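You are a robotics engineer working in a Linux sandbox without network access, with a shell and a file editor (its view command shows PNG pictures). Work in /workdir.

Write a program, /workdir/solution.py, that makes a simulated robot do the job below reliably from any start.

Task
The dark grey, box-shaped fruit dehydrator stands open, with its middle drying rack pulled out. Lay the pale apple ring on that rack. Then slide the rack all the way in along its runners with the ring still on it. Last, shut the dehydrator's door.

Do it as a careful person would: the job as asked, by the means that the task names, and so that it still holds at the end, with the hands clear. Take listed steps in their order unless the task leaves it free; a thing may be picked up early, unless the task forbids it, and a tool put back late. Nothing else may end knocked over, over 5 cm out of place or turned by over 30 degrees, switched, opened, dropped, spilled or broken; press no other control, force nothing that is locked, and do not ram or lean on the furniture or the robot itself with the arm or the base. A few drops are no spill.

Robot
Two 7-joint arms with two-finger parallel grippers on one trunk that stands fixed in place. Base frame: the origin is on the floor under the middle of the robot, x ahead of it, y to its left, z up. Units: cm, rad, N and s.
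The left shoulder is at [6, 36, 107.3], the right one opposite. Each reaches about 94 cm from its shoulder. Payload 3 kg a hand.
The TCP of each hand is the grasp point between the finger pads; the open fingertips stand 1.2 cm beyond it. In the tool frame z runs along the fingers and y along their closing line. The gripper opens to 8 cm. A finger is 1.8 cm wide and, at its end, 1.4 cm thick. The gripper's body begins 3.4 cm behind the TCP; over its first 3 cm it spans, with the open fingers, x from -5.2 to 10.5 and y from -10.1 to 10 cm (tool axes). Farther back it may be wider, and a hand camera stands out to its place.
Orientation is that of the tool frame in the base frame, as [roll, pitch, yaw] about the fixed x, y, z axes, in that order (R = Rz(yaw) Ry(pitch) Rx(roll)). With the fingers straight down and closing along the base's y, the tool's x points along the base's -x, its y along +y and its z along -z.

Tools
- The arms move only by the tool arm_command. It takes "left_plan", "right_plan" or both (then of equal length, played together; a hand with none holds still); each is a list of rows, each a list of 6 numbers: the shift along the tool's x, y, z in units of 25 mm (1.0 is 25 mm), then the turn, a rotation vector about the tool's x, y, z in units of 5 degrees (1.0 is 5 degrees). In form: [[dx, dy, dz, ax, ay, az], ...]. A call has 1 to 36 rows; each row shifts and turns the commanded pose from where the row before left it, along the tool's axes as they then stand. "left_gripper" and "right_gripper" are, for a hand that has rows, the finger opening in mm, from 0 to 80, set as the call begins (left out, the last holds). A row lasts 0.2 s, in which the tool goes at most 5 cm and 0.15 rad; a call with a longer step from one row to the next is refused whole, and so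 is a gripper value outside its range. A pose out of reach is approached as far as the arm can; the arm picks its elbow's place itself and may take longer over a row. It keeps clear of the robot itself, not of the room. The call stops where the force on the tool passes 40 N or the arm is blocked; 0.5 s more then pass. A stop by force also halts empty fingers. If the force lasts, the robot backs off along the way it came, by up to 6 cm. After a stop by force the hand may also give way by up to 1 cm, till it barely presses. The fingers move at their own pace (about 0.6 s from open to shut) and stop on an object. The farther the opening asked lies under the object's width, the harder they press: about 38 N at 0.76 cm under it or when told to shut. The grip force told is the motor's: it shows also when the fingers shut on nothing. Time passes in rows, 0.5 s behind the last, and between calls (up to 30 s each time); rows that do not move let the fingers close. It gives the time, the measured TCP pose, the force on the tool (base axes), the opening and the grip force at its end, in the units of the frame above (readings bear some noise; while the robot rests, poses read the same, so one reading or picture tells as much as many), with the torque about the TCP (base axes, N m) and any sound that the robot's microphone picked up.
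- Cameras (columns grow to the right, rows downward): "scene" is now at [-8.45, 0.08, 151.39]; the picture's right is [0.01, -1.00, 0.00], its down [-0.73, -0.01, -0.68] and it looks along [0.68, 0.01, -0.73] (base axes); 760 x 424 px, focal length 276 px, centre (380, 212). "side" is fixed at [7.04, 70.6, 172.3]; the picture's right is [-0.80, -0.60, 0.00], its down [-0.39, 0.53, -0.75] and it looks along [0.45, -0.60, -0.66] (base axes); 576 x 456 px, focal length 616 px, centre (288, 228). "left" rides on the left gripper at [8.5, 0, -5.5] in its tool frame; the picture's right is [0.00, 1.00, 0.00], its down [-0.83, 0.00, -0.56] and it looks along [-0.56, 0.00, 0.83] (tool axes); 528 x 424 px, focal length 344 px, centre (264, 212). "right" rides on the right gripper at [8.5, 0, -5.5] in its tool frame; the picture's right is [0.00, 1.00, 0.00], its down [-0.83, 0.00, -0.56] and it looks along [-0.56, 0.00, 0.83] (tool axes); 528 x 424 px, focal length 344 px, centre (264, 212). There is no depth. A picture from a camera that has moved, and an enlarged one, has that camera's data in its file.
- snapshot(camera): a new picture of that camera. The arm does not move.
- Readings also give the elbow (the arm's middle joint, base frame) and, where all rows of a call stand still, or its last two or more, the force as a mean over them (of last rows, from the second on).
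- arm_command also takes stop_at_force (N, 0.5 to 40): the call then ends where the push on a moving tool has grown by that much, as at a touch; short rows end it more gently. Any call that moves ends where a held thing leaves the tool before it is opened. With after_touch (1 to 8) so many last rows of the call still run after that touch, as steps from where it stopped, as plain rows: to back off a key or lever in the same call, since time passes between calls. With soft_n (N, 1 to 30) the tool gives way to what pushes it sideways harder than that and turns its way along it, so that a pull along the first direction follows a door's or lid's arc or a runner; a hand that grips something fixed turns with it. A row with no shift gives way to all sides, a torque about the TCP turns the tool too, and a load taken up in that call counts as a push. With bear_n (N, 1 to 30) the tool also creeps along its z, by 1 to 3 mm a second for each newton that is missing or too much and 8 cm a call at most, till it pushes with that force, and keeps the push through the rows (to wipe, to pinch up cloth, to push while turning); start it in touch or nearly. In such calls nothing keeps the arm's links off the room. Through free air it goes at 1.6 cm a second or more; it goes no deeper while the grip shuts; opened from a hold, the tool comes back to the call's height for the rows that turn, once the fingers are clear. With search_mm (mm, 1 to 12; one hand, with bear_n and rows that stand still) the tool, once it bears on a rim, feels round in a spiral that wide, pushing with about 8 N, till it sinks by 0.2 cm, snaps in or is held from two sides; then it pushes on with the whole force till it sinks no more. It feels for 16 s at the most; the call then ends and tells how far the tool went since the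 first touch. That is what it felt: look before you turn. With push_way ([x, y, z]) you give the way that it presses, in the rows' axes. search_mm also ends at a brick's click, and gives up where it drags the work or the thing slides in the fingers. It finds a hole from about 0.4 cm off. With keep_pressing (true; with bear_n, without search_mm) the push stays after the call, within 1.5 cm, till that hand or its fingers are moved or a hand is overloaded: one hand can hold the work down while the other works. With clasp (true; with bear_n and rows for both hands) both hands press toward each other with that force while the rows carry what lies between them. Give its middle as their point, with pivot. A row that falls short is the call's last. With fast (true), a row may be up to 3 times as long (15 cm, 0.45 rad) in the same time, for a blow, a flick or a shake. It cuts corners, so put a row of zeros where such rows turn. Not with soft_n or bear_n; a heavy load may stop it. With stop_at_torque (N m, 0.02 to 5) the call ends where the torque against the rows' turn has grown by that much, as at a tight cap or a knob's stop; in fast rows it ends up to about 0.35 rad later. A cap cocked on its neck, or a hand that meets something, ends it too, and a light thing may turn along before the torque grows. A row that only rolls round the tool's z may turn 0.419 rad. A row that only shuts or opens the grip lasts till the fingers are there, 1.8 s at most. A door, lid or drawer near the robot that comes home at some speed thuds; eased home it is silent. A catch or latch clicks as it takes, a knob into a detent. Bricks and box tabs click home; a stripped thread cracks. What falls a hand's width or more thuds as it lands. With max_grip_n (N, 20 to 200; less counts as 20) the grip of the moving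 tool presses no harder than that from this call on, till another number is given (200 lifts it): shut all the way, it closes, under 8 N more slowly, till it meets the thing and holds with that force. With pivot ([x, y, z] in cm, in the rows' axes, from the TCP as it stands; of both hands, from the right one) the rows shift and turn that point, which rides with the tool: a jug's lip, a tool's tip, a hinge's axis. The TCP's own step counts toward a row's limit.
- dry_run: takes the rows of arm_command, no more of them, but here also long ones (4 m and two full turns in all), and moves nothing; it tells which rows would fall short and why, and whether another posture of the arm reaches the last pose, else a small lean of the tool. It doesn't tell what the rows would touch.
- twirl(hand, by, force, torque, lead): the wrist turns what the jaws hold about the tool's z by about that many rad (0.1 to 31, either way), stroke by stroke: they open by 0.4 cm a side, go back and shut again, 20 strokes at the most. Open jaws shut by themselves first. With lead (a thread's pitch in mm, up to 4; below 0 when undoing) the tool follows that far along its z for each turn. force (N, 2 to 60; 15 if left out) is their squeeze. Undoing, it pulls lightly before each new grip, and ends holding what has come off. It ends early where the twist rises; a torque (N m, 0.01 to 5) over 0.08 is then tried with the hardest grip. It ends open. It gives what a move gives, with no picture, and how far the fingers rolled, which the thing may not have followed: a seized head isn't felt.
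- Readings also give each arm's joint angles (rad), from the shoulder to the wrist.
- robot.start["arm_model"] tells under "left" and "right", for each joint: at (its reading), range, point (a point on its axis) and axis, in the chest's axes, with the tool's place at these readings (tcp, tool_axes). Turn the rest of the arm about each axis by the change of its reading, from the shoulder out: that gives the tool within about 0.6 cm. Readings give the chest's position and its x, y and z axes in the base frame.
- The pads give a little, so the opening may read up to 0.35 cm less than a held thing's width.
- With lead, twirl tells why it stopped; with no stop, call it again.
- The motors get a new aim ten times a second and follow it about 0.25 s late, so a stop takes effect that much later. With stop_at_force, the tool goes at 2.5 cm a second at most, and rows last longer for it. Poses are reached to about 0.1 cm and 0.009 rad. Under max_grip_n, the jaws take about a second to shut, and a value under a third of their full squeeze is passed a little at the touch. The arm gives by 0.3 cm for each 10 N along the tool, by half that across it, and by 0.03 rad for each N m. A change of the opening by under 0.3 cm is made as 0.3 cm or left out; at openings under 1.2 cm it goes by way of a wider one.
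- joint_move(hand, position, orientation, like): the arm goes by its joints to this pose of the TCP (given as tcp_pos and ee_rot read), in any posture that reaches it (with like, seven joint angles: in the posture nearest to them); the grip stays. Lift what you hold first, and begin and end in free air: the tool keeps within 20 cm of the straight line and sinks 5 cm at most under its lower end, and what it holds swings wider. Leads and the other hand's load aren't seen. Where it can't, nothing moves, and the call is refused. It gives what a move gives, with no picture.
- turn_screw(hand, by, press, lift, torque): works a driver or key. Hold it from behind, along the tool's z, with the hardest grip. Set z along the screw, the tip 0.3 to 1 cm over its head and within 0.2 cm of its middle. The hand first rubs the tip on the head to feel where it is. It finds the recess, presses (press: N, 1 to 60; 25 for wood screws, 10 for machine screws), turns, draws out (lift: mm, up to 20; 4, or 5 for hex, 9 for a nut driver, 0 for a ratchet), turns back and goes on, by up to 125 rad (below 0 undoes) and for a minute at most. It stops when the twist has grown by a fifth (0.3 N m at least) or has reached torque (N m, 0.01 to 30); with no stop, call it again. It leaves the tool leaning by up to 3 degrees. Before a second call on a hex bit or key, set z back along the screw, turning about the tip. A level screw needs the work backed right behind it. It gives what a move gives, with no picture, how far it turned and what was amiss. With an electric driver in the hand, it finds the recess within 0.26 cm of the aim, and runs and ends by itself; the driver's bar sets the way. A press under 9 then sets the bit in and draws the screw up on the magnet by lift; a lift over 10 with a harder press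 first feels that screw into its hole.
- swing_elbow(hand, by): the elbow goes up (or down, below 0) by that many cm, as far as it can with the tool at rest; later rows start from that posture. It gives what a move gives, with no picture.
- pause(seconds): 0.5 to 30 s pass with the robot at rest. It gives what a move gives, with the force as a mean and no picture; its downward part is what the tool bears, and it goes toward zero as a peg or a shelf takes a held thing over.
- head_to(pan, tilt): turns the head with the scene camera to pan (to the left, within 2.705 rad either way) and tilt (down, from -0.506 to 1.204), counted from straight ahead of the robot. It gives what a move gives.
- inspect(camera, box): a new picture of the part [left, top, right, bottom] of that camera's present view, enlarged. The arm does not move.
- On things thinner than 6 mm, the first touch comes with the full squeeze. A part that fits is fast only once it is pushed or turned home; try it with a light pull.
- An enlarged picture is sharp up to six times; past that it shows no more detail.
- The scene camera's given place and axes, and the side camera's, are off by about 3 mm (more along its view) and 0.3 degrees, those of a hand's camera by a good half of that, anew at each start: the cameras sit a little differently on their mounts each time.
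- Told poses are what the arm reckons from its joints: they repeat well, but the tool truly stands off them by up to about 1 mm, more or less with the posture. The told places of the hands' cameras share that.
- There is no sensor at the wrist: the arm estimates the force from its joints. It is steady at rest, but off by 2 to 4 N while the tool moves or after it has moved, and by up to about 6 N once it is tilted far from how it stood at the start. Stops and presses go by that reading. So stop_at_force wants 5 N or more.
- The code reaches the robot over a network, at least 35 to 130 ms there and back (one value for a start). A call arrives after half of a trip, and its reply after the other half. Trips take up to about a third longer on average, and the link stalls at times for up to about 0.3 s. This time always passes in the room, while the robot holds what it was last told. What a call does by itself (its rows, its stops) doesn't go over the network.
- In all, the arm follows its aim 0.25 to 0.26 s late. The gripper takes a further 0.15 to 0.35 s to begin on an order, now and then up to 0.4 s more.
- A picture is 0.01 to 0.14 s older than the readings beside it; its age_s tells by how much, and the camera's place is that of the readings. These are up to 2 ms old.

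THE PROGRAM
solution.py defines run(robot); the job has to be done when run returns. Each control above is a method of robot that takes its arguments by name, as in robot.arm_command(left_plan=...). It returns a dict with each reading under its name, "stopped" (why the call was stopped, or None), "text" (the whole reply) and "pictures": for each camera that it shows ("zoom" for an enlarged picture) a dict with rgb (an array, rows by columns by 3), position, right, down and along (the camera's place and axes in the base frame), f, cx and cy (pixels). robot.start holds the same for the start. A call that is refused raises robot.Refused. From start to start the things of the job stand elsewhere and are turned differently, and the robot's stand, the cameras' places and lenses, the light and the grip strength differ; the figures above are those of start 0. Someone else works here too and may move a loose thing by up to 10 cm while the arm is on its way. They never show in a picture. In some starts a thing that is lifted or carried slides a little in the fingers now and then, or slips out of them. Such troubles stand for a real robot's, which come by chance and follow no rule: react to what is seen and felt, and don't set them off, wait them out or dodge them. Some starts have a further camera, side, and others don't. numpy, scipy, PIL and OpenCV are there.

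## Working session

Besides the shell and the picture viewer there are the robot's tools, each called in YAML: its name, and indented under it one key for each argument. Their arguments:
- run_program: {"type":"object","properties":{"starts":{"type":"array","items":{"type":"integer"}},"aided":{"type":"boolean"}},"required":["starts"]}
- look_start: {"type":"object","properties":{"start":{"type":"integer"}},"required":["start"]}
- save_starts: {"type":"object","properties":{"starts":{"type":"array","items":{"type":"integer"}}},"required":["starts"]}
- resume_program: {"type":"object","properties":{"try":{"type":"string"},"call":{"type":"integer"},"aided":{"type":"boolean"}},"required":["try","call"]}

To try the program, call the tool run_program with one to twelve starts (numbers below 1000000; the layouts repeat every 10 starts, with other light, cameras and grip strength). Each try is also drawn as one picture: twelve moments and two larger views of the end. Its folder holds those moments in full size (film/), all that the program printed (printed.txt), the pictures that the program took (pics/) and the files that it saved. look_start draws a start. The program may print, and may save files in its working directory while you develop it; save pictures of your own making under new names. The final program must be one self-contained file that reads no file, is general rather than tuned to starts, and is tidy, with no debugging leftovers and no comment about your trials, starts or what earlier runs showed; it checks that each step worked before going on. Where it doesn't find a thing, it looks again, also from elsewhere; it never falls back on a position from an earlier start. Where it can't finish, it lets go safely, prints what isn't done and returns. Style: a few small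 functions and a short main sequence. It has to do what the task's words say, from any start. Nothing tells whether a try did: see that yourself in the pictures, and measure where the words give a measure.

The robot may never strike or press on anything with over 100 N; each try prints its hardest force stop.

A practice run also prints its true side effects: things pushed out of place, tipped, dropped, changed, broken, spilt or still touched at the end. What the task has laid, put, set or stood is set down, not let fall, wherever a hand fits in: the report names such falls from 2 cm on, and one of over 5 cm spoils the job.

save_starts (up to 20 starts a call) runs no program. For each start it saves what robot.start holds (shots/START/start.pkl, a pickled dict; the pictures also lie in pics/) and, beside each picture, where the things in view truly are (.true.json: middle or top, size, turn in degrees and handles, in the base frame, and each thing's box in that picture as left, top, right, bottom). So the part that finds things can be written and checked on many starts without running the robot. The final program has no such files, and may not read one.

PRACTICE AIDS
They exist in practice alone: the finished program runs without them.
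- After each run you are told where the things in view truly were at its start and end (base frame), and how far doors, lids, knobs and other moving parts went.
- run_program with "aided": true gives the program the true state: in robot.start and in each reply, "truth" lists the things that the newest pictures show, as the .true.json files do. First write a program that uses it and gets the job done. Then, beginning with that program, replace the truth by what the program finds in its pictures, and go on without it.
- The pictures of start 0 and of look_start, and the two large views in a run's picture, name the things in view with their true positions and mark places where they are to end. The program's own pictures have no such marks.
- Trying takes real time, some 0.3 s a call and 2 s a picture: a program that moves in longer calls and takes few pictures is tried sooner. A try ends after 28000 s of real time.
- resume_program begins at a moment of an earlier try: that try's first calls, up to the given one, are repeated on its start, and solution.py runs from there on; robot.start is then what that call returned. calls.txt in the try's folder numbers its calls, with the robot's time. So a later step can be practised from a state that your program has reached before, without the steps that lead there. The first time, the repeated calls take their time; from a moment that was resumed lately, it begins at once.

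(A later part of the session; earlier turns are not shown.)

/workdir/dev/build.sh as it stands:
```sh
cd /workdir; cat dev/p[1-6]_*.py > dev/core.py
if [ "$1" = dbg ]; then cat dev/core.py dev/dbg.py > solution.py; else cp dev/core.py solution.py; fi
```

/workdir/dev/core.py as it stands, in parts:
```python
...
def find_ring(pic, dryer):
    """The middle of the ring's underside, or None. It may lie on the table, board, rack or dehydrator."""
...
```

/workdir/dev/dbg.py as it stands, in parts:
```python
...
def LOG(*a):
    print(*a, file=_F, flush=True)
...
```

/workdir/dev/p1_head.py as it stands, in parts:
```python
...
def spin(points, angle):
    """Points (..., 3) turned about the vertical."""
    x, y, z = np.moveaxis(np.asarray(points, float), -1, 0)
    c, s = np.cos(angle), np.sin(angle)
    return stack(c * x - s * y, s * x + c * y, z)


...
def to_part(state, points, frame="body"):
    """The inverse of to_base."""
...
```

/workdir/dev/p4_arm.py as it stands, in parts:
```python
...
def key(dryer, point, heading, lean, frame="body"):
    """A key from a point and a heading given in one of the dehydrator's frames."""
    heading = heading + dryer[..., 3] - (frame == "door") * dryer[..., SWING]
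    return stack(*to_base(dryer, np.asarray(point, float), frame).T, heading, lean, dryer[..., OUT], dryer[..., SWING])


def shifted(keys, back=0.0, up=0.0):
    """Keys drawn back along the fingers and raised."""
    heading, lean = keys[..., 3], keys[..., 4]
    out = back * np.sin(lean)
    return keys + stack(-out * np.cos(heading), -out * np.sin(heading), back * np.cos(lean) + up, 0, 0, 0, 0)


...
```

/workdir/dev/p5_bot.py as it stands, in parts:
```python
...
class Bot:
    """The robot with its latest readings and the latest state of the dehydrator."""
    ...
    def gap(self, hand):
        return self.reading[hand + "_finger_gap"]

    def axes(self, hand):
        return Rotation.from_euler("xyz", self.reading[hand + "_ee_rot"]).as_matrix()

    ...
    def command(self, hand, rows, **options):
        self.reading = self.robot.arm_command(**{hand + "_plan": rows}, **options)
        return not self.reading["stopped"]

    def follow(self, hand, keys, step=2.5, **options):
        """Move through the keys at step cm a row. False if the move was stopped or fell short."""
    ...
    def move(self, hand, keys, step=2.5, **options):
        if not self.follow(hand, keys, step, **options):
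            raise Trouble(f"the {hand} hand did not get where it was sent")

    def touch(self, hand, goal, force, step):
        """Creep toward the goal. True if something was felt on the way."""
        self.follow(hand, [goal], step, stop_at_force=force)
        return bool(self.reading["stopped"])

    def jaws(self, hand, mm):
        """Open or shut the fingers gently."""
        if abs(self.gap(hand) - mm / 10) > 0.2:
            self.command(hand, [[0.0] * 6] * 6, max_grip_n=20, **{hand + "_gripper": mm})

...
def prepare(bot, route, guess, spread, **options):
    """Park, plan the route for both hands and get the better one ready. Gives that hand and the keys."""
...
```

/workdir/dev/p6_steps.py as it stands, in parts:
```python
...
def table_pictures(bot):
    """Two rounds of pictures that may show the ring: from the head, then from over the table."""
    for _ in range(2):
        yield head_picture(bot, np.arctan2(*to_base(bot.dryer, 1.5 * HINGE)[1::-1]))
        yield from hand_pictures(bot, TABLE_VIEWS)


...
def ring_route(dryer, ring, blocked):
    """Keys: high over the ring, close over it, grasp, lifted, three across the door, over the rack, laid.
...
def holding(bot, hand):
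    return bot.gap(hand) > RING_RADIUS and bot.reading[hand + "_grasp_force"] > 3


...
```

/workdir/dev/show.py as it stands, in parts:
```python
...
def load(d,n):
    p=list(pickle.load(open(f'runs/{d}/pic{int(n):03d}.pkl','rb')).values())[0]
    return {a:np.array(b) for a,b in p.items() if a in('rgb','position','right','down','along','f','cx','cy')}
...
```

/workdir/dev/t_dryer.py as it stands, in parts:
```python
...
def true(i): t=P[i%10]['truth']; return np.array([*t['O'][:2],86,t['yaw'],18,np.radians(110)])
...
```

View /workdir/pics/m016.png

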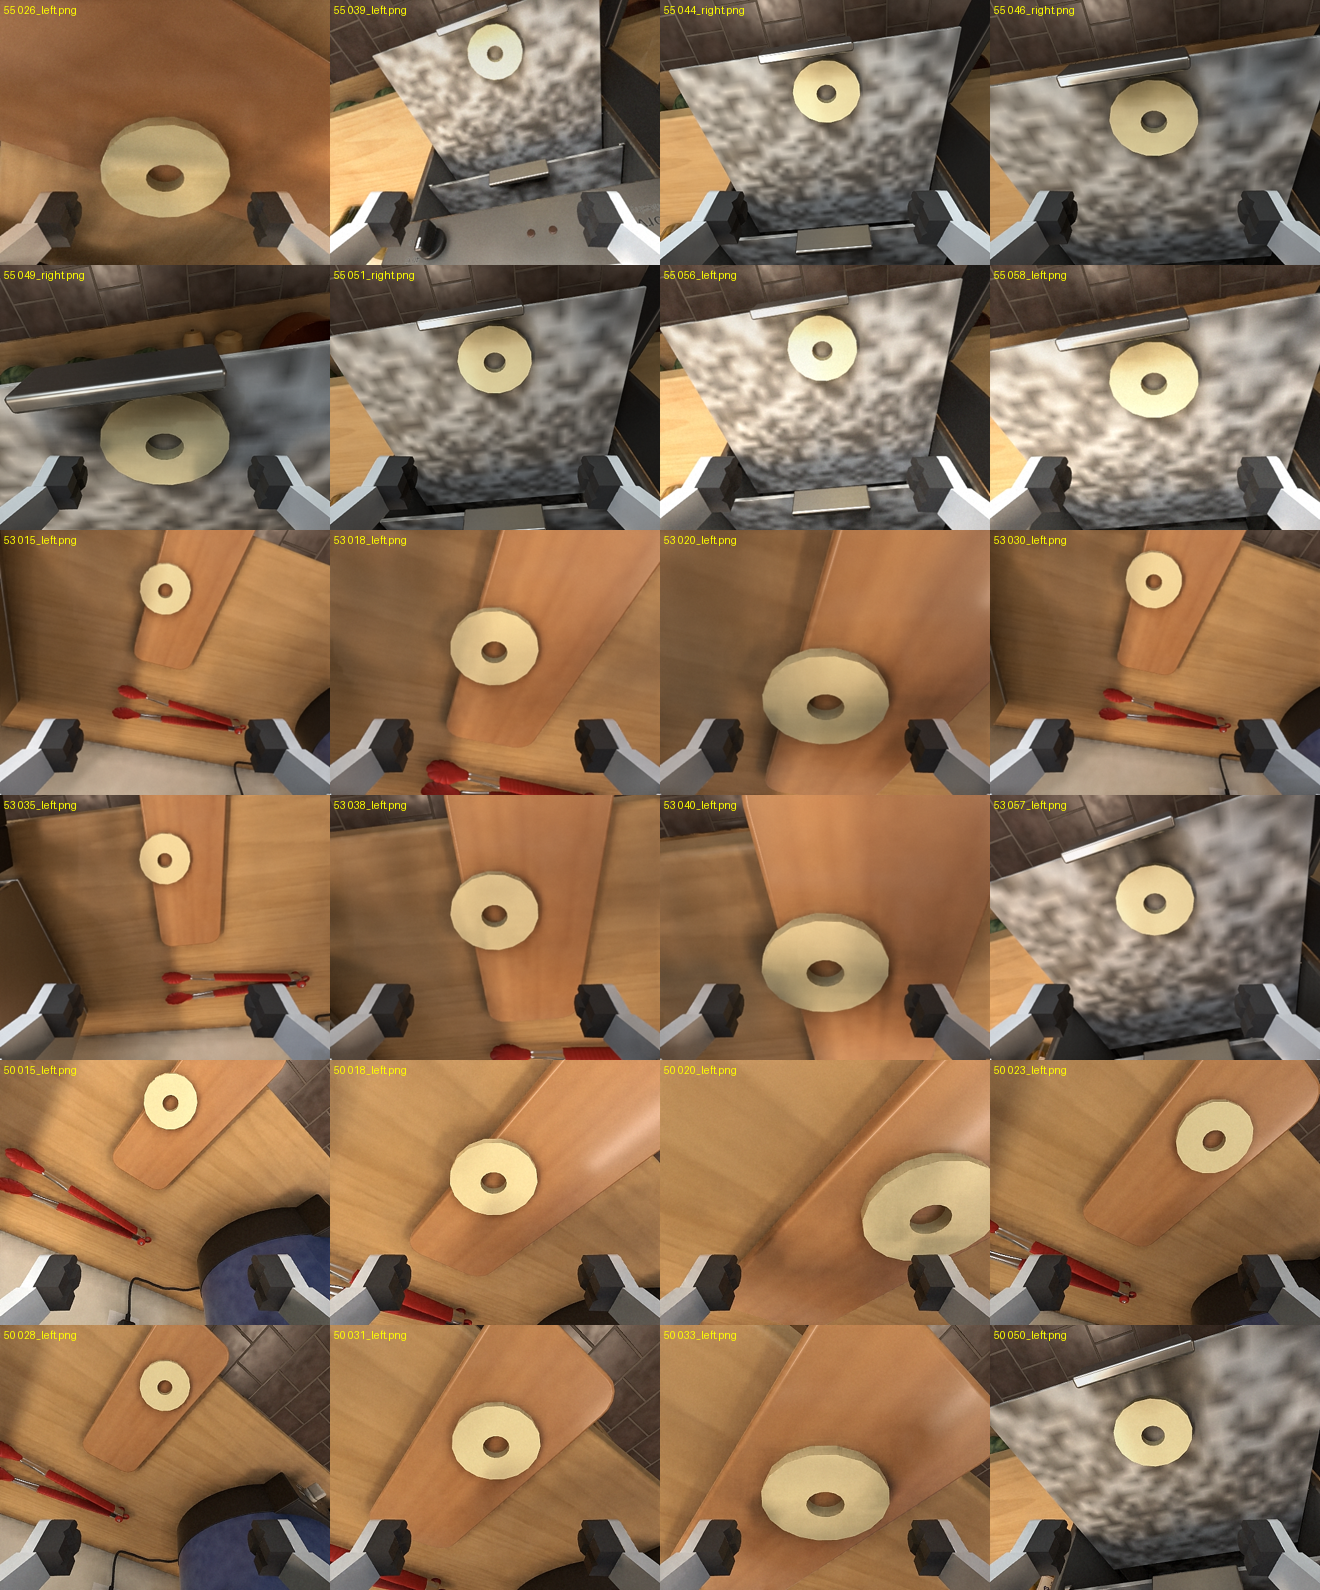

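```bash
cd /workdir && cp solution.py final_solution.py && cmp solution.py runs/016_start55/solution.py && sed -n 14,24p runs/016_start53/calls.txt && cat > solution.py <<'E'
def run(robot):
    s = robot.start
    print(s.get("stopped"), s["left_tcp_pos"], s["left_finger_gap"], s["left_grasp_force"])
    print([l for l in s["text"].splitlines() if "heard" in l or "stop" in l])
E
```

```text
14 47.2 s arm_command
15 47.3 s snapshot
16 48.6 s arm_command
17 51.0 s arm_command
18 51.9 s arm_command
19 54.5 s arm_command
20 55.4 s arm_command
21 57.7 s arm_command
22 60.2 s arm_command
23 60.3 s snapshot
24 65.0 s arm_command
```

resume_program:
  try: "016_start53"
  call: 20

```text
start 53: the program ran to its end; ended at 55 s after 0 calls; force stops 0; side effects: apple ring is still touched; picture: runs/017_start53/film.png
truly, at the start (base frame, cm): apple ring middle [62.0, 35.9, 87.7], turned 180.0 degrees; middle drying tray top [55.0, 0.0, 96.4], turned 180.0 degrees; middle drying tray middle [56.3, 0.0, 96.2], slid to 18.0 (shut 0.0, open 20.0); dehydrator door middle [44.0, 19.5, 98.0], turned to 110.0 degrees (shut 0.0, open 110.0); dehydrator dial middle [57.4, -9.0, 113.2], turned to 0.0 degrees (shut 0.0, open 150.0); top drying tray middle [74.3, 0.0, 103.2], slid to 0.0 (shut 0.0, open 20.0); fruit dehydrator middle [75.2, 0.0, 101.5], turned -90.0 degrees; bottom drying tray middle [74.3, 0.0, 89.2], slid to 0.0 (shut 0.0, open 20.0); apple ring board middle [62.0, 38.9, 86.7], turned 180.0 degrees
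truly, at the end (base frame, cm): apple ring middle [61.9, 35.7, 91.5], turned 179.0 degrees; middle drying tray top [55.0, 0.0, 96.4], turned 180.0 degrees; middle drying tray middle [56.3, 0.0, 96.2], slid to 18.0 (shut 0.0, open 20.0); dehydrator door middle [44.0, 19.5, 98.0], turned to 110.0 degrees (shut 0.0, open 110.0); apple ring board middle [62.0, 38.9, 86.7], turned 180.0 degrees; tongs middle [86.5, 46.4, 87.5], turned -90.0 degrees; bottom drying tray middle [74.3, 0.0, 89.2], slid to 0.0 (shut 0.0, open 20.0); top drying tray middle [74.3, 0.0, 103.2], slid to 0.0 (shut 0.0, open 20.0); fruit dehydrator middle [75.2, 0.0, 101.5], turned -90.0 degrees
truly, parts that move: middle drying tray slides from 0 (shut) to 200 (open) mm: 180 at the start, 180 to 180 on the way, 180 at the end; dehydrator door turns from 0 (shut) to 110 (open) degrees: 110 at the start, 110 to 110 on the way, 110 at the end; dehydrator dial turns from 0 (shut) to 150 (open) degrees: 0 at the start, 0 to 0 on the way, 0 at the end; top drying tray slides from 0 (shut) to 200 (open) mm: 0 at the start, 0 to 0 on the way, 0 at the end; bottom drying tray slides from 0 (shut) to 200 (open) mm: 0 at the start, 0 to 0 on the way, 0 at the end
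None [62.04, 35.77, 92.48] 5.95 17.7
[]
```

resume_program:
  try: "016_start55"
  call: 27

```text
start 55: the program ran to its end; ended at 79 s after 0 calls; force stops 0; side effects: apple ring was dropped, not set down; apple ring was let fall 21 cm into its place; picture: runs/018_start55/film.png
truly, at the start (base frame, cm): apple ring middle [62.0, 41.1, 87.7], turned 180.0 degrees; middle drying tray top [55.0, 10.0, 96.4], turned -180.0 degrees; middle drying tray middle [56.3, 10.0, 96.2], slid to 18.0 (shut 0.0, open 20.0); dehydrator door middle [43.9, 29.5, 98.0], turned to 110.0 degrees (shut 0.0, open 110.0); dehydrator dial middle [57.4, 1.0, 113.2], turned to 0.0 degrees (shut 0.0, open 150.0); fruit dehydrator middle [75.2, 10.0, 101.5], turned -90.0 degrees; top drying tray middle [74.3, 10.0, 103.2], slid to 0.0 (shut 0.0, open 20.0); apple ring board middle [62.0, 44.1, 86.7], turned 180.0 degrees
truly, at the end (base frame, cm): apple ring middle [47.2, 11.2, 96.7], turned -131.0 degrees; middle drying tray top [55.0, 10.0, 96.4], turned -180.0 degrees; middle drying tray middle [56.3, 10.0, 96.2], slid to 18.0 (shut 0.0, open 20.0); dehydrator door middle [43.9, 29.5, 98.0], turned to 110.0 degrees (shut 0.0, open 110.0); dehydrator dial middle [57.4, 1.0, 113.2], turned to 0.0 degrees (shut 0.0, open 150.0); top drying tray middle [74.3, 10.0, 103.2], slid to 0.0 (shut 0.0, open 20.0); fruit dehydrator middle [75.2, 10.0, 101.5], turned -90.0 degrees
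truly, parts that move: middle drying tray slides from 0 (shut) to 200 (open) mm: 180 at the start, 180 to 180 on the way, 180 at the end; dehydrator door turns from 0 (shut) to 110 (open) degrees: 110 at the start, 110 to 110 on the way, 110 at the end; dehydrator dial turns from 0 (shut) to 150 (open) degrees: 0 at the start, 0 to 0 on the way, 0 at the end; top drying tray slides from 0 (shut) to 200 (open) mm: 0 at the start, 0 to 0 on the way, 0 at the end; bottom drying tray slides from 0 (shut) to 200 (open) mm: 0 at the start, 0 to 0 on the way, 0 at the end
stopped in row 6 (left hand): the held thing left the tool; the commanded pose is now the measured one [47.12, 11.16, 118.41] 5.32 0.0
['heard: thud', 'stopped in row 6 (left hand): the held thing left the tool; the commanded pose is now the measured one']
```

resume_program:
  try: "016_start53"
  call: 21

```text
start 53: the program ran to its end; ended at 58 s after 0 calls; force stops 0; side effects: apple ring is still touched; picture: runs/019_start53/film.png
truly, at the start (base frame, cm): apple ring middle [62.0, 35.9, 87.7], turned 180.0 degrees; middle drying tray top [55.0, 0.0, 96.4], turned 180.0 degrees; middle drying tray middle [56.3, 0.0, 96.2], slid to 18.0 (shut 0.0, open 20.0); dehydrator door middle [44.0, 19.5, 98.0], turned to 110.0 degrees (shut 0.0, open 110.0); dehydrator dial middle [57.4, -9.0, 113.2], turned to 0.0 degrees (shut 0.0, open 150.0); top drying tray middle [74.3, 0.0, 103.2], slid to 0.0 (shut 0.0, open 20.0); fruit dehydrator middle [75.2, 0.0, 101.5], turned -90.0 degrees; bottom drying tray middle [74.3, 0.0, 89.2], slid to 0.0 (shut 0.0, open 20.0); apple ring board middle [62.0, 38.9, 86.7], turned 180.0 degrees
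truly, at the end (base frame, cm): apple ring middle [56.2, 36.0, 119.7], turned 174.0 degrees; middle drying tray top [55.0, 0.0, 96.4], turned 180.0 degrees; middle drying tray middle [56.3, 0.0, 96.2], slid to 18.0 (shut 0.0, open 20.0); dehydrator door middle [44.0, 19.5, 98.0], turned to 110.0 degrees (shut 0.0, open 110.0); apple ring board middle [62.0, 38.9, 86.7], turned 180.0 degrees; fruit dehydrator middle [75.2, 0.0, 101.5], turned -90.0 degrees; top drying tray middle [74.3, 0.0, 103.2], slid to 0.0 (shut 0.0, open 20.0)
truly, parts that move: middle drying tray slides from 0 (shut) to 200 (open) mm: 180 at the start, 180 to 180 on the way, 180 at the end; dehydrator door turns from 0 (shut) to 110 (open) degrees: 110 at the start, 110 to 110 on the way, 110 at the end; dehydrator dial turns from 0 (shut) to 150 (open) degrees: 0 at the start, 0 to 0 on the way, 0 at the end; top drying tray slides from 0 (shut) to 200 (open) mm: 0 at the start, 0 to 0 on the way, 0 at the end; bottom drying tray slides from 0 (shut) to 200 (open) mm: 0 at the start, 0 to 0 on the way, 0 at the end
None [56.16, 35.99, 121.07] 5.82 16.8
[]
```

```bash
cd /workdir && cp final_solution.py solution.py && grep -c 'left the tool' runs/*/log.txt | grep -v ':0'; ls runs/*/log.txt | wc -l; for d in runs/009_* runs/010_* runs/012_* runs/015_*; do echo -n "$(basename $d): "; awk '/>> carry_ring/{c=1} c&&/gap/{for(i=1;i<=NF;i++) if($i=="gap") printf "%s ", $(i+1)} /<< carry_ring/{c=0; printf "| "}' $d/log.txt; grep -o 'gf [0-9.]*' <(sed -n '/>> carry_ring/,+1p' $d/log.txt) | tr '\n' ' '; echo; done
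```

```text
runs/013_start5/log.txt:1
runs/014_start14/log.txt:1
runs/015_start34/log.txt:1
runs/015_start41/log.txt:1
53
009_start12: 6.24 6.24 6.05 6.05 6.05 6.05 | gf 20.2 
009_start13: 6.26 6.26 6.05 6.05 6.05 6.05 | gf 17.5 
009_start14: 6.24 6.24 6.16 5.86 5.86 5.82 5.82 5.83 | gf 17.5 
009_start15: 6.0 6.0 6.0 6.0 6.0 6.0 | gf 16.3 
009_start16: 6.24 6.24 5.89 5.89 5.89 5.91 | gf 17.4 
009_start17: 6.26 6.26 5.95 5.95 5.95 5.95 | gf 17.3 
009_start18: 6.26 6.26 5.86 5.86 5.83 5.83 | gf 17.1 
009_start19: 
010_start20: 6.23 6.23 6.23 6.23 6.23 6.23 | gf 18.2 
010_start21: 6.3 6.3 6.22 6.22 6.22 6.22 | gf 17.1 
010_start22: 6.22 6.22 6.22 6.22 6.22 6.22 | gf 19.0 
010_start23: 6.19 6.19 6.19 6.19 6.09 5.88 | gf 21.9 
010_start24: 6.22 6.22 6.22 6.22 6.22 6.22 | gf 17.6 
010_start25: 5.97 5.93 5.93 5.93 5.93 5.93 | gf 16.7 
010_start26: 6.24 6.24 6.24 6.24 6.24 6.24 | gf 16.2 
010_start27: 5.81 5.81 5.81 5.81 5.8 5.81 | gf 18.7 
010_start28: 6.22 6.22 6.22 6.22 6.1 6.1 | gf 17.2 
010_start29: 6.08 6.06 5.82 5.82 5.82 5.82 | gf 18.7 
012_start21: 6.25 6.25 5.88 5.88 5.88 5.88 | gf 18.2 
012_start24: 6.22 6.22 5.81 5.81 5.81 5.81 | gf 17.9 
012_start25: 6.23 6.23 6.23 6.23 6.23 6.23 | gf 18.0 
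012_start31: 6.22 6.19 6.19 6.19 6.19 6.19 | gf 17.4 
015_start32: 6.15 6.15 6.15 6.15 6.15 6.15 | gf 17.9 
015_start33: 6.0 5.82 5.82 5.82 5.82 5.82 | gf 19.6 
015_start34: 6.27 4.5 | 6.01 6.01 5.85 5.82 5.82 5.82 | gf 17.4 gf 16.1 
015_start35: 5.86 5.86 5.86 5.86 5.86 5.86 | gf 17.2 
015_start36: 5.85 5.85 5.85 5.81 5.81 5.81 | gf 18.4 
015_start37: 6.26 6.04 6.04 6.04 6.04 6.04 | gf 17.1 
015_start38: 6.28 6.28 6.28 6.28 6.28 6.28 | gf 15.1 
015_start39: 5.98 5.93 5.85 5.85 5.85 5.85 | gf 16.3 
015_start40: 6.27 6.27 6.23 6.23 6.23 6.23 | gf 15.9 
015_start41: 6.28 5.15 | 5.93 5.93 5.82 5.82 5.8 5.8 | gf 17.4 gf 18.5 
015_start45: 5.98 5.98 5.98 5.98 5.98 5.98 | gf 16.2 
015_start49: 6.26 6.23 6.23 6.23 6.23 6.23 | gf 17.7 
```

```bash
cd /workdir && python3 - <<'E'
from PIL import Image
im=Image.open('runs/016_start53/pics/020_left.png').convert('RGB')
a=im.crop((0,270,180,424)).resize((720,616),Image.LANCZOS)
a.save('pics/finger.png')
E
ls runs/019_start53 runs/019_start53/film | head -30; cat dev/drop.py | head -30
```

```text
runs/019_start53:
calls.txt
film
film.png
printed.txt
solution.py

runs/019_start53/film:
00_54s.png
01_54s.png
02_54s.png
03_54s.png
04_54s.png
05_54s.png
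06_58s.png
07_58s.png
08_58s.png
09_58s.png
10_58s.png
11_58s.png

# ---- practice only: let the ring go once during the first carry
_D = {"armed": False, "k": 0, "done": False}
_carry = carry_ring
def carry_ring(bot, hand, keys):
    _D["armed"] = not _D["done"]; _D["k"] = 0
    r = _carry(bot, hand, keys); _D["armed"] = False
    return r
_follow = Bot.follow
def _f(self, hand, keys, step=2.5, **o):
    if _D["armed"]:
        _D["k"] += 1
        seed = int(abs(self.robot.start["pictures"]["scene"]["rgb"].astype(int).sum())) % 6
        k, share = [(3, 23), (3, 26), (3, 24.5), (3, .95), (4, .6), (3, 21)][seed]
        if _D["k"] == k:
            _D["armed"] = False; _D["done"] = True
            here = self.key(hand)
            if share > 1: c0, c1 = (to_part(self.dryer, p[:3])[1] for p in (here, keys[0])); share = (share - c0) / (c1 - c0)
            mid = here + share * (keys[0] - here)
            _follow(self, hand, [mid]); LOG("DROP at", k, share, to_part(self.dryer, mid[:3]))
            self.command(hand, [[0.] * 6] * 4, **{hand + "_gripper": 80})
            return _follow(self, hand, keys, step, **{hand + "_gripper": 25})
    return _follow(self, hand, keys, step, **o)
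Bot.follow = _f
```

View /workdir/pics/finger.png

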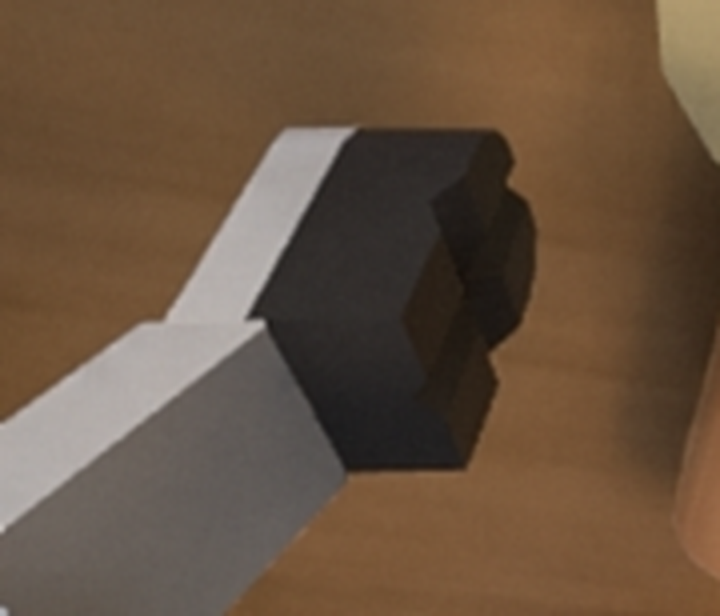

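```bash
cd /workdir && cat > dev/hold.py <<'E'

# ---- practice only: where the ring sits in the fingers; stop after it is laid
_cmd = Bot.command
def _c(self, hand, rows, **o):
    r = _cmd(self, hand, rows, **o)
    if self.gap(hand) < 7 and self.gap(hand) > 3:
        for t in self.reading.get("truth", []):
            if t["name"] == "apple ring":
                p = np.array(t["middle"]) - self.reading[hand + "_tcp_pos"]
                LOG("HOLD", (p @ self.axes(hand)).round(2), "lean %.2f" % self.key(hand)[4], "gap", self.gap(hand), "z", self.key(hand)[2], {k: v for k, v in t.items() if k not in ("name", "middle", "box", "size")})
    return r
Bot.command = _c
def slide_rack_in(bot): pass
def shut_door(bot): pass
E
python3 - <<'E'
import json,glob
f=sorted(glob.glob('/workdir/shots/*/pics/*left*.true.json'))[0]
d=json.load(open(f)); print(str(d)[:600])
E
sh dev/build.sh dbg; cat dev/hold.py >> solution.py
```

```text
{'time_s': 0.0, 'things': [{'name': 'apple ring', 'centre': [62.0, 42.3, 87.7], 'size': [6.6, 6.6, 0.7], 'yaw': 180.0, 'tilt': 0, 'foot_top_z': [87.4, 88.1], 'box': [319, 166, 375, 216]}, {'name': 'middle drying tray', 'top': [55.0, -5.0, 96.4], 'size': [22.0, 24.0], 'yaw': -180.0}, {'name': 'middle drying tray', 'centre': [56.3, -5.0, 96.2], 'handles': [[42.8, -5.0, 97.6]], 'moves': 'slides', 'axis': [-1.0, 0.0, 0.0], 'now': 18.0, 'shut_open': [0.0, 20.0], 'box': [0, 214, 16, 239]}, {'name': 'dehydrator door', 'centre': [43.9, 14.5, 98.0], 'handles': [[33.9, 21.5, 97.7]], 'moves': 'turns', 'a
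```

```bash
cd /workdir && sed -i 's/t\["middle"\]/t["centre"]/; s/("name", "middle", "box", "size")/("name", "centre", "box", "size")/; s/for t in self.reading.get("truth", \[\]):/tr = self.reading.get("truth", [])\n        for t in (tr["things"] if isinstance(tr, dict) else tr):/' dev/hold.py && sh dev/build.sh dbg && cat dev/hold.py >> solution.py && tail -16 solution.py
```

```text
    _run(_Spy(robot))

# ---- practice only: where the ring sits in the fingers; stop after it is laid
_cmd = Bot.command
def _c(self, hand, rows, **o):
    r = _cmd(self, hand, rows, **o)
    if self.gap(hand) < 7 and self.gap(hand) > 3:
        tr = self.reading.get("truth", [])
        for t in (tr["things"] if isinstance(tr, dict) else tr):
            if t["name"] == "apple ring":
                p = np.array(t["centre"]) - self.reading[hand + "_tcp_pos"]
                LOG("HOLD", (p @ self.axes(hand)).round(2), "lean %.2f" % self.key(hand)[4], "gap", self.gap(hand), "z", self.key(hand)[2], {k: v for k, v in t.items() if k not in ("name", "centre", "box", "size")})
    return r
Bot.command = _c
def slide_rack_in(bot): pass
def shut_door(bot): pass
```

run_program:
  starts: [34,41,53,55,33,38]
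  aided: true

```text
start 34: the program ran to its end; ended at 167 s after 60 calls; force stops 0; side effects: none; picture: runs/020_start34/film.png
truly, at the start (base frame, cm): apple ring middle [62.0, 42.9, 87.7], turned 180.0 degrees; middle drying tray top [55.0, -5.0, 96.4], turned 180.0 degrees; middle drying tray middle [56.3, -5.0, 96.2], slid to 18.0 (shut 0.0, open 20.0); dehydrator door middle [43.9, 14.5, 98.0], turned to 110.0 degrees (shut 0.0, open 110.0); dehydrator dial middle [57.4, -14.0, 113.2], turned to 0.0 degrees (shut 0.0, open 150.0); fruit dehydrator middle [75.2, -5.0, 101.5], turned -90.0 degrees; top drying tray middle [74.3, -5.0, 103.2], slid to 0.0 (shut 0.0, open 20.0)
truly, at the end (base frame, cm): apple ring middle [48.5, -4.2, 96.7], turned 149.0 degrees; middle drying tray top [55.0, -5.0, 96.4], turned 180.0 degrees; middle drying tray middle [56.3, -5.0, 96.2], slid to 17.97 (shut 0.0, open 20.0); dehydrator door middle [43.9, 14.5, 98.0], turned to 110.0 degrees (shut 0.0, open 110.0)
truly, parts that move: middle drying tray slides from 0 (shut) to 200 (open) mm: 180 at the start, 179.7 to 180 on the way, 179.7 at the end; dehydrator door turns from 0 (shut) to 110 (open) degrees: 110 at the start, 110 to 110 on the way, 110 at the end; dehydrator dial turns from 0 (shut) to 150 (open) degrees: 0 at the start, 0 to 0 on the way, 0 at the end; top drying tray slides from 0 (shut) to 200 (open) mm: 0 at the start, 0 to 0 on the way, 0 at the end; steriliser thermostat turns from 0 (shut) to 160 (open) degrees: 0 at the start, 0 to 0 on the way, 0 at the end; bottom drying tray slides from 0 (shut) to 200 (open) mm: 0 at the start, 0 to 0 on the way, 0 at the end

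start 41: the program ran to its end; ended at 81 s after 29 calls; force stops 0; side effects: none; picture: runs/020_start41/film.png
truly, at the start (base frame, cm): apple ring middle [77.0, 25.8, 87.7], turned 180.0 degrees; middle drying tray top [70.0, -25.0, 96.4], turned -180.0 degrees; middle drying tray middle [71.3, -25.0, 96.2], slid to 18.0 (shut 0.0, open 20.0); dehydrator door middle [58.9, -5.5, 98.0], turned to 110.0 degrees (shut 0.0, open 110.0); dehydrator dial middle [72.4, -34.0, 113.2], turned to 0.0 degrees (shut 0.0, open 150.0); apple ring board middle [77.0, 28.8, 86.7], turned 180.0 degrees
truly, at the end (base frame, cm): apple ring middle [63.8, -21.4, 96.7], turned 116.0 degrees; middle drying tray top [70.0, -25.0, 96.4], turned -180.0 degrees; middle drying tray middle [71.3, -25.0, 96.2], slid to 17.99 (shut 0.0, open 20.0); dehydrator door middle [58.9, -5.5, 98.0], turned to 110.0 degrees (shut 0.0, open 110.0)
truly, parts that move: middle drying tray slides from 0 (shut) to 200 (open) mm: 180 at the start, 179.9 to 180 on the way, 179.9 at the end; dehydrator door turns from 0 (shut) to 110 (open) degrees: 110 at the start, 110 to 110 on the way, 110 at the end; dehydrator dial turns from 0 (shut) to 150 (open) degrees: 0 at the start, 0 to 0 on the way, 0 at the end; steriliser thermostat turns from 0 (shut) to 160 (open) degrees: 0 at the start, 0 to 0 on the way, 0 at the end; top drying tray slides from 0 (shut) to 200 (open) mm: 0 at the start, 0 to 0 on the way, 0 at the end; bottom drying tray slides from 0 (shut) to 200 (open) mm: 0 at the start, 0 to 0 on the way, 0 at the end

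start 53: the program ran to its end; ended at 119 s after 45 calls; force stops 0; side effects: none; picture: runs/020_start53/film.png
truly, at the start (base frame, cm): apple ring middle [62.0, 35.9, 87.7], turned 180.0 degrees; middle drying tray top [55.0, 0.0, 96.4], turned 180.0 degrees; middle drying tray middle [56.3, 0.0, 96.2], slid to 18.0 (shut 0.0, open 20.0); dehydrator door middle [44.0, 19.5, 98.0], turned to 110.0 degrees (shut 0.0, open 110.0); dehydrator dial middle [57.4, -9.0, 113.2], turned to 0.0 degrees (shut 0.0, open 150.0); top drying tray middle [74.3, 0.0, 103.2], slid to 0.0 (shut 0.0, open 20.0); fruit dehydrator middle [75.2, 0.0, 101.5], turned -90.0 degrees; bottom drying tray middle [74.3, 0.0, 89.2], slid to 0.0 (shut 0.0, open 20.0); apple ring board middle [62.0, 38.9, 86.7], turned 180.0 degrees
truly, at the end (base frame, cm): apple ring middle [48.7, 1.1, 96.7], turned -174.0 degrees; middle drying tray top [55.0, 0.0, 96.4], turned 180.0 degrees; middle drying tray middle [56.3, 0.0, 96.2], slid to 17.99 (shut 0.0, open 20.0); dehydrator door middle [44.0, 19.5, 98.0], turned to 110.0 degrees (shut 0.0, open 110.0)
truly, parts that move: middle drying tray slides from 0 (shut) to 200 (open) mm: 180 at the start, 179.9 to 180 on the way, 179.9 at the end; dehydrator door turns from 0 (shut) to 110 (open) degrees: 110 at the start, 110 to 110 on the way, 110 at the end; dehydrator dial turns from 0 (shut) to 150 (open) degrees: 0 at the start, 0 to 0 on the way, 0 at the end; top drying tray slides from 0 (shut) to 200 (open) mm: 0 at the start, 0 to 0 on the way, 0 at the end; bottom drying tray slides from 0 (shut) to 200 (open) mm: 0 at the start, 0 to 0 on the way, 0 at the end

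start 55: the program ran to its end; ended at 135 s after 46 calls; force stops 0; side effects: none; picture: runs/020_start55/film.png
truly, at the start (base frame, cm): apple ring middle [62.0, 41.1, 87.7], turned 180.0 degrees; middle drying tray top [55.0, 10.0, 96.4], turned -180.0 degrees; middle drying tray middle [56.3, 10.0, 96.2], slid to 18.0 (shut 0.0, open 20.0); dehydrator door middle [43.9, 29.5, 98.0], turned to 110.0 degrees (shut 0.0, open 110.0); dehydrator dial middle [57.4, 1.0, 113.2], turned to 0.0 degrees (shut 0.0, open 150.0); fruit dehydrator middle [75.2, 10.0, 101.5], turned -90.0 degrees; top drying tray middle [74.3, 10.0, 103.2], slid to 0.0 (shut 0.0, open 20.0); apple ring board middle [62.0, 44.1, 86.7], turned 180.0 degrees
truly, at the end (base frame, cm): apple ring middle [48.7, 10.1, 96.7], turned -177.0 degrees; middle drying tray top [55.1, 10.0, 96.4], turned -180.0 degrees; middle drying tray middle [56.4, 10.0, 96.2], slid to 17.91 (shut 0.0, open 20.0); dehydrator door middle [43.9, 29.5, 98.0], turned to 110.0 degrees (shut 0.0, open 110.0)
truly, parts that move: middle drying tray slides from 0 (shut) to 200 (open) mm: 180 at the start, 179.1 to 180 on the way, 179.1 at the end; dehydrator door turns from 0 (shut) to 110 (open) degrees: 110 at the start, 110 to 110 on the way, 110 at the end; dehydrator dial turns from 0 (shut) to 150 (open) degrees: 0 at the start, 0 to 0 on the way, 0 at the end; top drying tray slides from 0 (shut) to 200 (open) mm: 0 at the start, 0 to 0 on the way, 0 at the end; bottom drying tray slides from 0 (shut) to 200 (open) mm: 0 at the start, 0 to 0 on the way, 0 at the end

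start 33: the program ran to its end; ended at 80 s after 29 calls; force stops 0; side effects: none; picture: runs/020_start33/film.png
truly, at the start (base frame, cm): apple ring middle [62.0, 35.9, 87.7], turned 180.0 degrees; middle drying tray top [55.0, 0.0, 96.4], turned 180.0 degrees; middle drying tray middle [56.3, 0.0, 96.2], slid to 18.0 (shut 0.0, open 20.0); dehydrator door middle [44.0, 19.5, 98.0], turned to 110.0 degrees (shut 0.0, open 110.0); dehydrator dial middle [57.4, -9.0, 113.2], turned to 0.0 degrees (shut 0.0, open 150.0); apple ring board middle [62.0, 38.9, 86.7], turned 180.0 degrees; fruit dehydrator middle [75.2, 0.0, 101.5], turned -90.0 degrees; top drying tray middle [74.3, 0.0, 103.2], slid to 0.0 (shut 0.0, open 20.0); tongs middle [86.5, 46.4, 87.5], turned -90.0 degrees
truly, at the end (base frame, cm): apple ring middle [48.2, 2.0, 96.7], turned 138.0 degrees; middle drying tray top [55.0, 0.0, 96.4], turned 180.0 degrees; middle drying tray middle [56.3, 0.0, 96.2], slid to 18.0 (shut 0.0, open 20.0); dehydrator door middle [44.0, 19.5, 98.0], turned to 110.0 degrees (shut 0.0, open 110.0)
truly, parts that move: middle drying tray slides from 0 (shut) to 200 (open) mm: 180 at the start, 180 to 180 on the way, 180 at the end; dehydrator door turns from 0 (shut) to 110 (open) degrees: 110 at the start, 110 to 110 on the way, 110 at the end; dehydrator dial turns from 0 (shut) to 150 (open) degrees: 0 at the start, 0 to 0 on the way, 0 at the end; top drying tray slides from 0 (shut) to 200 (open) mm: 0 at the start, 0 to 0 on the way, 0 at the end; bottom drying tray slides from 0 (shut) to 200 (open) mm: 0 at the start, 0 to 0 on the way, 0 at the end

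start 38: the program ran to its end; ended at 85 s after 29 calls; force stops 0; side effects: none; picture: runs/020_start38/film.png
truly, at the start (base frame, cm): apple ring middle [47.4, 50.3, 87.7], turned -135.0 degrees; middle drying tray top [67.2, 10.6, 96.4], turned -135.0 degrees; middle drying tray middle [68.1, 11.5, 96.2], slid to 18.0 (shut 0.0, open 20.0); dehydrator door middle [45.6, 16.6, 98.0], turned to 110.0 degrees (shut 0.0, open 110.0); dehydrator dial middle [75.2, 6.0, 113.2], turned to 0.0 degrees (shut 0.0, open 150.0); fruit dehydrator middle [81.5, 24.9, 101.5], turned -45.0 degrees; top drying tray middle [80.8, 24.3, 103.2], slid to 0.0 (shut 0.0, open 20.0); apple ring board middle [45.3, 52.4, 86.7], turned -135.0 degrees
truly, at the end (base frame, cm): apple ring middle [62.1, 6.4, 96.7], turned -179.0 degrees; middle drying tray top [67.2, 10.6, 96.4], turned -135.0 degrees; middle drying tray middle [68.1, 11.5, 96.2], slid to 18.0 (shut 0.0, open 20.0); dehydrator door middle [45.6, 16.6, 98.0], turned to 110.0 degrees (shut 0.0, open 110.0); steriliser lid middle [19.8, 86.3, 115.0], turned -45.0 degrees
truly, parts that move: middle drying tray slides from 0 (shut) to 200 (open) mm: 180 at the start, 180 to 180 on the way, 180 at the end; dehydrator door turns from 0 (shut) to 110 (open) degrees: 110 at the start, 110 to 110 on the way, 110 at the end; dehydrator dial turns from 0 (shut) to 150 (open) degrees: 0 at the start, 0 to 0 on the way, 0 at the end; top drying tray slides from 0 (shut) to 200 (open) mm: 0 at the start, 0 to 0 on the way, 0 at the end; steriliser thermostat turns from 0 (shut) to 160 (open) degrees: 0 at the start, 0 to 0 on the way, 0 at the end; bottom drying tray slides from 0 (shut) to 200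 (open) mm: 0 at the start, 0 to 0 on the way, 0 at the end
```

```bash
cd /workdir && cp final_solution.py solution.py; for s in 34 41 53 55 33 38; do echo "== $s"; grep -E 'HOLD|left the tool|<< carry|<< grip' runs/020_start$s/log.txt | sed -E "s/'foot_top_z.*//; s/q \[[^]]*\]//; s/; the commanded.*//; s/ +/ /g" | cut -c1-130; done
```

```text
== 34
HOLD [ 0.28 -0. 0.96] lean 0.05 gap 6.24 z 88.77 {'yaw': -180.0, 'tilt': 0, 
<< grip_ring True
 #20 t59 arm_c l 2 [62.14 43.01 92.61] F [-0.5 3. -0.5] gap 5.69 gf 0.0 stopped in row 2 (left hand): the held thing left the tool
HOLD [ 0.44 -0. 4.89] lean 0.05 gap 5.69 z 92.61 {'yaw': -175.0, 'tilt': 0, 
<< carry_ring False
HOLD [ 0.24 -0.04 0.96] lean 0.05 gap 6.14 z 88.77 {'yaw': -175.0, 'tilt': 0, 
<< grip_ring True
HOLD [ 0.25 -0.04 0.96] lean 0.04 gap 6.14 z 92.67 {'yaw': -175.0, 'tilt': 1, 
 #36 t101 arm_c l 12 [61.01 43.03 99.15] F [-1. 2. -0.6] gap 5.59 gf 0.1 stopped in row 3 (left hand): the held thing left the too
HOLD [ 0.44 -0.32 11.45] lean 0.08 gap 5.59 z 99.15 {'yaw': -172.0, 'tilt': 0, 
<< carry_ring False
HOLD [0.27 0.04 0.91] lean 0.05 gap 6.01 z 88.72 {'yaw': -170.0, 'tilt': 0, 
<< grip_ring True
HOLD [ 0.33 -0.03 1.01] lean 0.06 gap 6.01 z 92.73 {'yaw': -170.0, 'tilt': 1, 
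HOLD [ 0.26 -0.08 0.91] lean 0.18 gap 6.01 z 121.44 {'yaw': -170.0, 'tilt': 7, 
HOLD [0.26 0.01 0.97] lean 0.19 gap 5.98 z 121.5 {'yaw': 149.0, 'tilt': 7, 
HOLD [ 0.3 -0.03 0.91] lean 0.18 gap 5.98 z 118.45 {'yaw': 149.0, 'tilt': 7, 
HOLD [0.33 0. 0.97] lean 0.06 gap 5.98 z 100.59 {'yaw': 149.0, 'tilt': 1, 
HOLD [0.32 0.02 0.97] lean 0.06 gap 5.98 z 97.69 {'yaw': 149.0, 'tilt': 0, 
<< carry_ring True
== 41
HOLD [0.09 0.04 1.08] lean 0.15 gap 6.28 z 88.88 {'yaw': -180.0, 'tilt': 0, 
<< grip_ring True
HOLD [0.12 0.09 1.12] lean 0.14 gap 6.28 z 92.73 {'yaw': -179.0, 'tilt': 0, 
HOLD [0.12 0.07 1.08] lean 0.54 gap 6.26 z 120.29 {'yaw': -178.0, 'tilt': 23, 
HOLD [0.1 0. 1.12] lean 0.54 gap 6.26 z 120.31 {'yaw': 114.0, 'tilt': 23, 
HOLD [0.15 0.08 1.13] lean 0.54 gap 6.26 z 117.34 {'yaw': 113.0, 'tilt': 23, 
HOLD [0.19 0.03 1.17] lean 0.15 gap 6.26 z 100.29 {'yaw': 115.0, 'tilt': 0, 
HOLD [0.11 0.11 1.17] lean 0.15 gap 6.26 z 97.87 {'yaw': 116.0, 'tilt': 0, 
<< carry_ring True
== 53
HOLD [-0.05 0.03 0.93] lean 0.01 gap 6.05 z 88.73 {'yaw': -179.0, 'tilt': 0, 
<< grip_ring True
HOLD [-0.02 0.02 0.92] lean -0.00 gap 6.05 z 92.42 {'yaw': -179.0, 'tilt': 1, 
 #21 t58 arm_c l 12 [ 60.28 36.1 102.91] F [-0.1 0.6 -0.1] gap 4.06 gf 0.0 stopped in row 5 (left hand): the held thing left the t
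HOLD [ 0.19 -0.58 15.22] lean 0.06 gap 4.06 z 102.91 {'yaw': -175.0, 'tilt': 0, 
<< carry_ring False
HOLD [ 0.09 -0.01 1.07] lean 0.02 gap 5.89 z 88.77 {'yaw': -175.0, 'tilt': 0, 
<< grip_ring True
HOLD [0.05 0.03 0.99] lean 0.02 gap 5.89 z 92.49 {'yaw': -175.0, 'tilt': 0, 
HOLD [0.09 0.02 1.01] lean 0.15 gap 5.89 z 121.01 {'yaw': -174.0, 'tilt': 8, 
HOLD [ 0.04 -0. 1.05] lean 0.16 gap 5.89 z 121.14 {'yaw': -177.0, 'tilt': 8, 
HOLD [ 0.03 -0. 1.02] lean 0.15 gap 5.89 z 118.01 {'yaw': -177.0, 'tilt': 8, 
HOLD [ 0.06 -0.04 1.01] lean 0.02 gap 5.82 z 100.31 {'yaw': -174.0, 'tilt': 1, 
HOLD [0.02 0.01 1.06] lean 0.02 gap 5.82 z 97.76 {'yaw': -174.0, 'tilt': 0, 
<< carry_ring True
== 55
HOLD [-0.06 0.07 0.91] lean -0.00 gap 6.02 z 88.71 {'yaw': 176.0, 'tilt': 0, 
<< grip_ring True
HOLD [-0.04 -0.02 0.98] lean 0.01 gap 6.02 z 92.68 {'yaw': 176.0, 'tilt': 0, 
HOLD [-0.07 -0.01 0.95] lean 0.12 gap 6.02 z 121.74 {'yaw': 176.0, 'tilt': 7, 
HOLD [-0.44 0.03 1.04] lean 0.13 gap 5.84 z 121.68 {'yaw': -177.0, 'tilt': 7, 
HOLD [-0.39 0.02 1. ] lean 0.12 gap 5.84 z 118.65 {'yaw': -177.0, 'tilt': 6, 
HOLD [-0.46 0.02 1.03] lean 0.00 gap 5.84 z 100.53 {'yaw': -178.0, 'tilt': 0, 
HOLD [-0.51 -0. 1.04] lean 0.00 gap 5.84 z 97.74 {'yaw': -177.0, 'tilt': 0, 
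<< carry_ring True
== 33
HOLD [0.18 0.05 0.82] lean 0.01 gap 6.1 z 88.62 {'yaw': -179.0, 'tilt': 0, 
<< grip_ring True
HOLD [0.16 0.05 0.91] lean 0.01 gap 6.1 z 92.71 {'yaw': -179.0, 'tilt': 0, 
HOLD [0.21 0.06 0.93] lean 0.12 gap 6.08 z 121.65 {'yaw': -179.0, 'tilt': 7, 
HOLD [0.59 0.09 0.87] lean 0.13 gap 5.86 z 121.44 {'yaw': 137.0, 'tilt': 7, 
HOLD [ 0.55 -0.01 0.93] lean 0.13 gap 5.86 z 118.59 {'yaw': 136.0, 'tilt': 8, 
HOLD [0.51 0.02 1.07] lean 0.01 gap 5.8 z 100.48 {'yaw': 138.0, 'tilt': 4, 
HOLD [0.5 0.03 1.03] lean 0.01 gap 5.8 z 97.93 {'yaw': 138.0, 'tilt': 2, 
<< carry_ring True
== 38
HOLD [0.19 0.03 0.89] lean 0.05 gap 6.25 z 88.7 {'yaw': -134.0, 'tilt': 0, 
<< grip_ring True
HOLD [0.24 0.02 0.93] lean 0.06 gap 6.25 z 92.54 {'yaw': -134.0, 'tilt': 0, 
HOLD [0.2 0.05 0.93] lean 0.25 gap 6.25 z 121.55 {'yaw': -135.0, 'tilt': 11, 
HOLD [0.21 0.04 0.98] lean 0.25 gap 6.25 z 121.4 {'yaw': -179.0, 'tilt': 11, 
HOLD [ 0.18 -0.04 0.93] lean 0.25 gap 6.25 z 118.45 {'yaw': -179.0, 'tilt': 11, 
HOLD [ 0.16 -0.02 0.98] lean 0.06 gap 6.25 z 100.59 {'yaw': -179.0, 'tilt': 0, 
HOLD [0.24 0.04 0.92] lean 0.05 gap 6.25 z 97.73 {'yaw': -179.0, 'tilt': 1, 
<< carry_ring True
```

```bash
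cd /workdir && cat > dev/cycles.py <<'E'

# ---- practice only: repeated lifts with different grips
def _ring(bot):
    tr = bot.reading.get("truth", [])
    for t in (tr["things"] if isinstance(tr, dict) else tr):
        if t["name"] == "apple ring":
            return np.array(t["centre"], float), t
    return None, None
def _rel(bot, hand):
    c, t = _ring(bot)
    if c is None: return "?"
    p = (c - bot.reading[hand + "_tcp_pos"]) @ bot.axes(hand)
    return "%.2f,%.2f/%.2f" % (p[0], p[2], bot.gap(hand))
VARIANTS = [("A20", 20, 0.08, 25), ("B40", 40, 0.08, 25), ("C20deep", 20, -0.05, 25), ("D80", 80, 0.08, 0)]
def lay_ring(bot):
    for pic in table_pictures(bot):
        if (ring := find_ring(pic, bot.dryer)) is not None: break
    x, y, _ = to_part(bot.dryer, ring)
    clutter = ("body", (x + 3, max(y + 9, 50), 0), (90, 120, 32))
    hand, keys = prepare(bot, ring_route(bot.dryer, ring, []), [0, 0.15, -0.2, 8, 1, -5, 33, 0.3], [1.1, 0.2, 0.4, 1, 2, 3, 3, 0.2], avoid=[clutter])
    bot.jaws(hand, 80); bot.move(hand, keys[:2])
    home = keys[2].copy(); rng = np.random.default_rng(int(bot.robot.start["pictures"]["scene"]["rgb"].astype(int).sum()))
    first = rng.integers(4)
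    for n in range(16):
        name, force, up, mm = VARIANTS[(n + first) % 4]
        c, t = _ring(bot)
        if c is None or t["tilt"] > 3: LOG("CYC lost"); return
        g = home.copy(); g[3] += rng.uniform(-0.15, 0.15); g[4] = 0.05
        g[:3] = c + [0, 0, 0.9] + spin([rng.uniform(-0.1, 0.3), 0, 0], g[3])
        bot.move(hand, [shifted(g, up=4), shifted(g, up=1.8)])
        bot.touch(hand, shifted(g, up=-0.9), force=6, step=0.25)
        if bot.key(hand)[2] > g[2] + 0.55:
            LOG("CYC", n, "blocked"); bot.move(hand, [shifted(g, up=6)]); continue
        if up > 0: bot.move(hand, [shifted(bot.key(hand), up=up)])
        bot.command(hand, [[0.0] * 6] * 6, max_grip_n=force, **{hand + "_gripper": mm})
        out = [_rel(bot, hand), "F%.0f" % bot.reading[hand + "_grasp_force"]]
        low = home.copy(); low[2] = g[2]; low[3:5] = g[3:5]
        hi = shifted(low, up=22); hi[4] = 0.2
        hi2 = hi.copy(); hi2[3] -= 0.6 * np.sign(hi[3] - bot.dryer[3] + 1e-6); hi2[:2] += spin([0, 5, 0], bot.dryer[3])[:2]
        ok = True
        for k in (shifted(g, up=4), hi, hi2, hi, shifted(low, up=3)):
            bot.follow(hand, [k]); out.append(_rel(bot, hand))
            if not holding(bot, hand): ok = False; break
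        if ok: bot.touch(hand, shifted(low, up=-1.2), force=6, step=0.3)
        LOG("CYC", n, name, "ok" if ok else "SLIP", *out)
        bot.jaws(hand, 80); bot.move(hand, [shifted(low, up=9)])
def slide_rack_in(bot): pass
def shut_door(bot): pass
E
sh dev/build.sh dbg && cat dev/cycles.py >> solution.py
```

```text
(no output)
```

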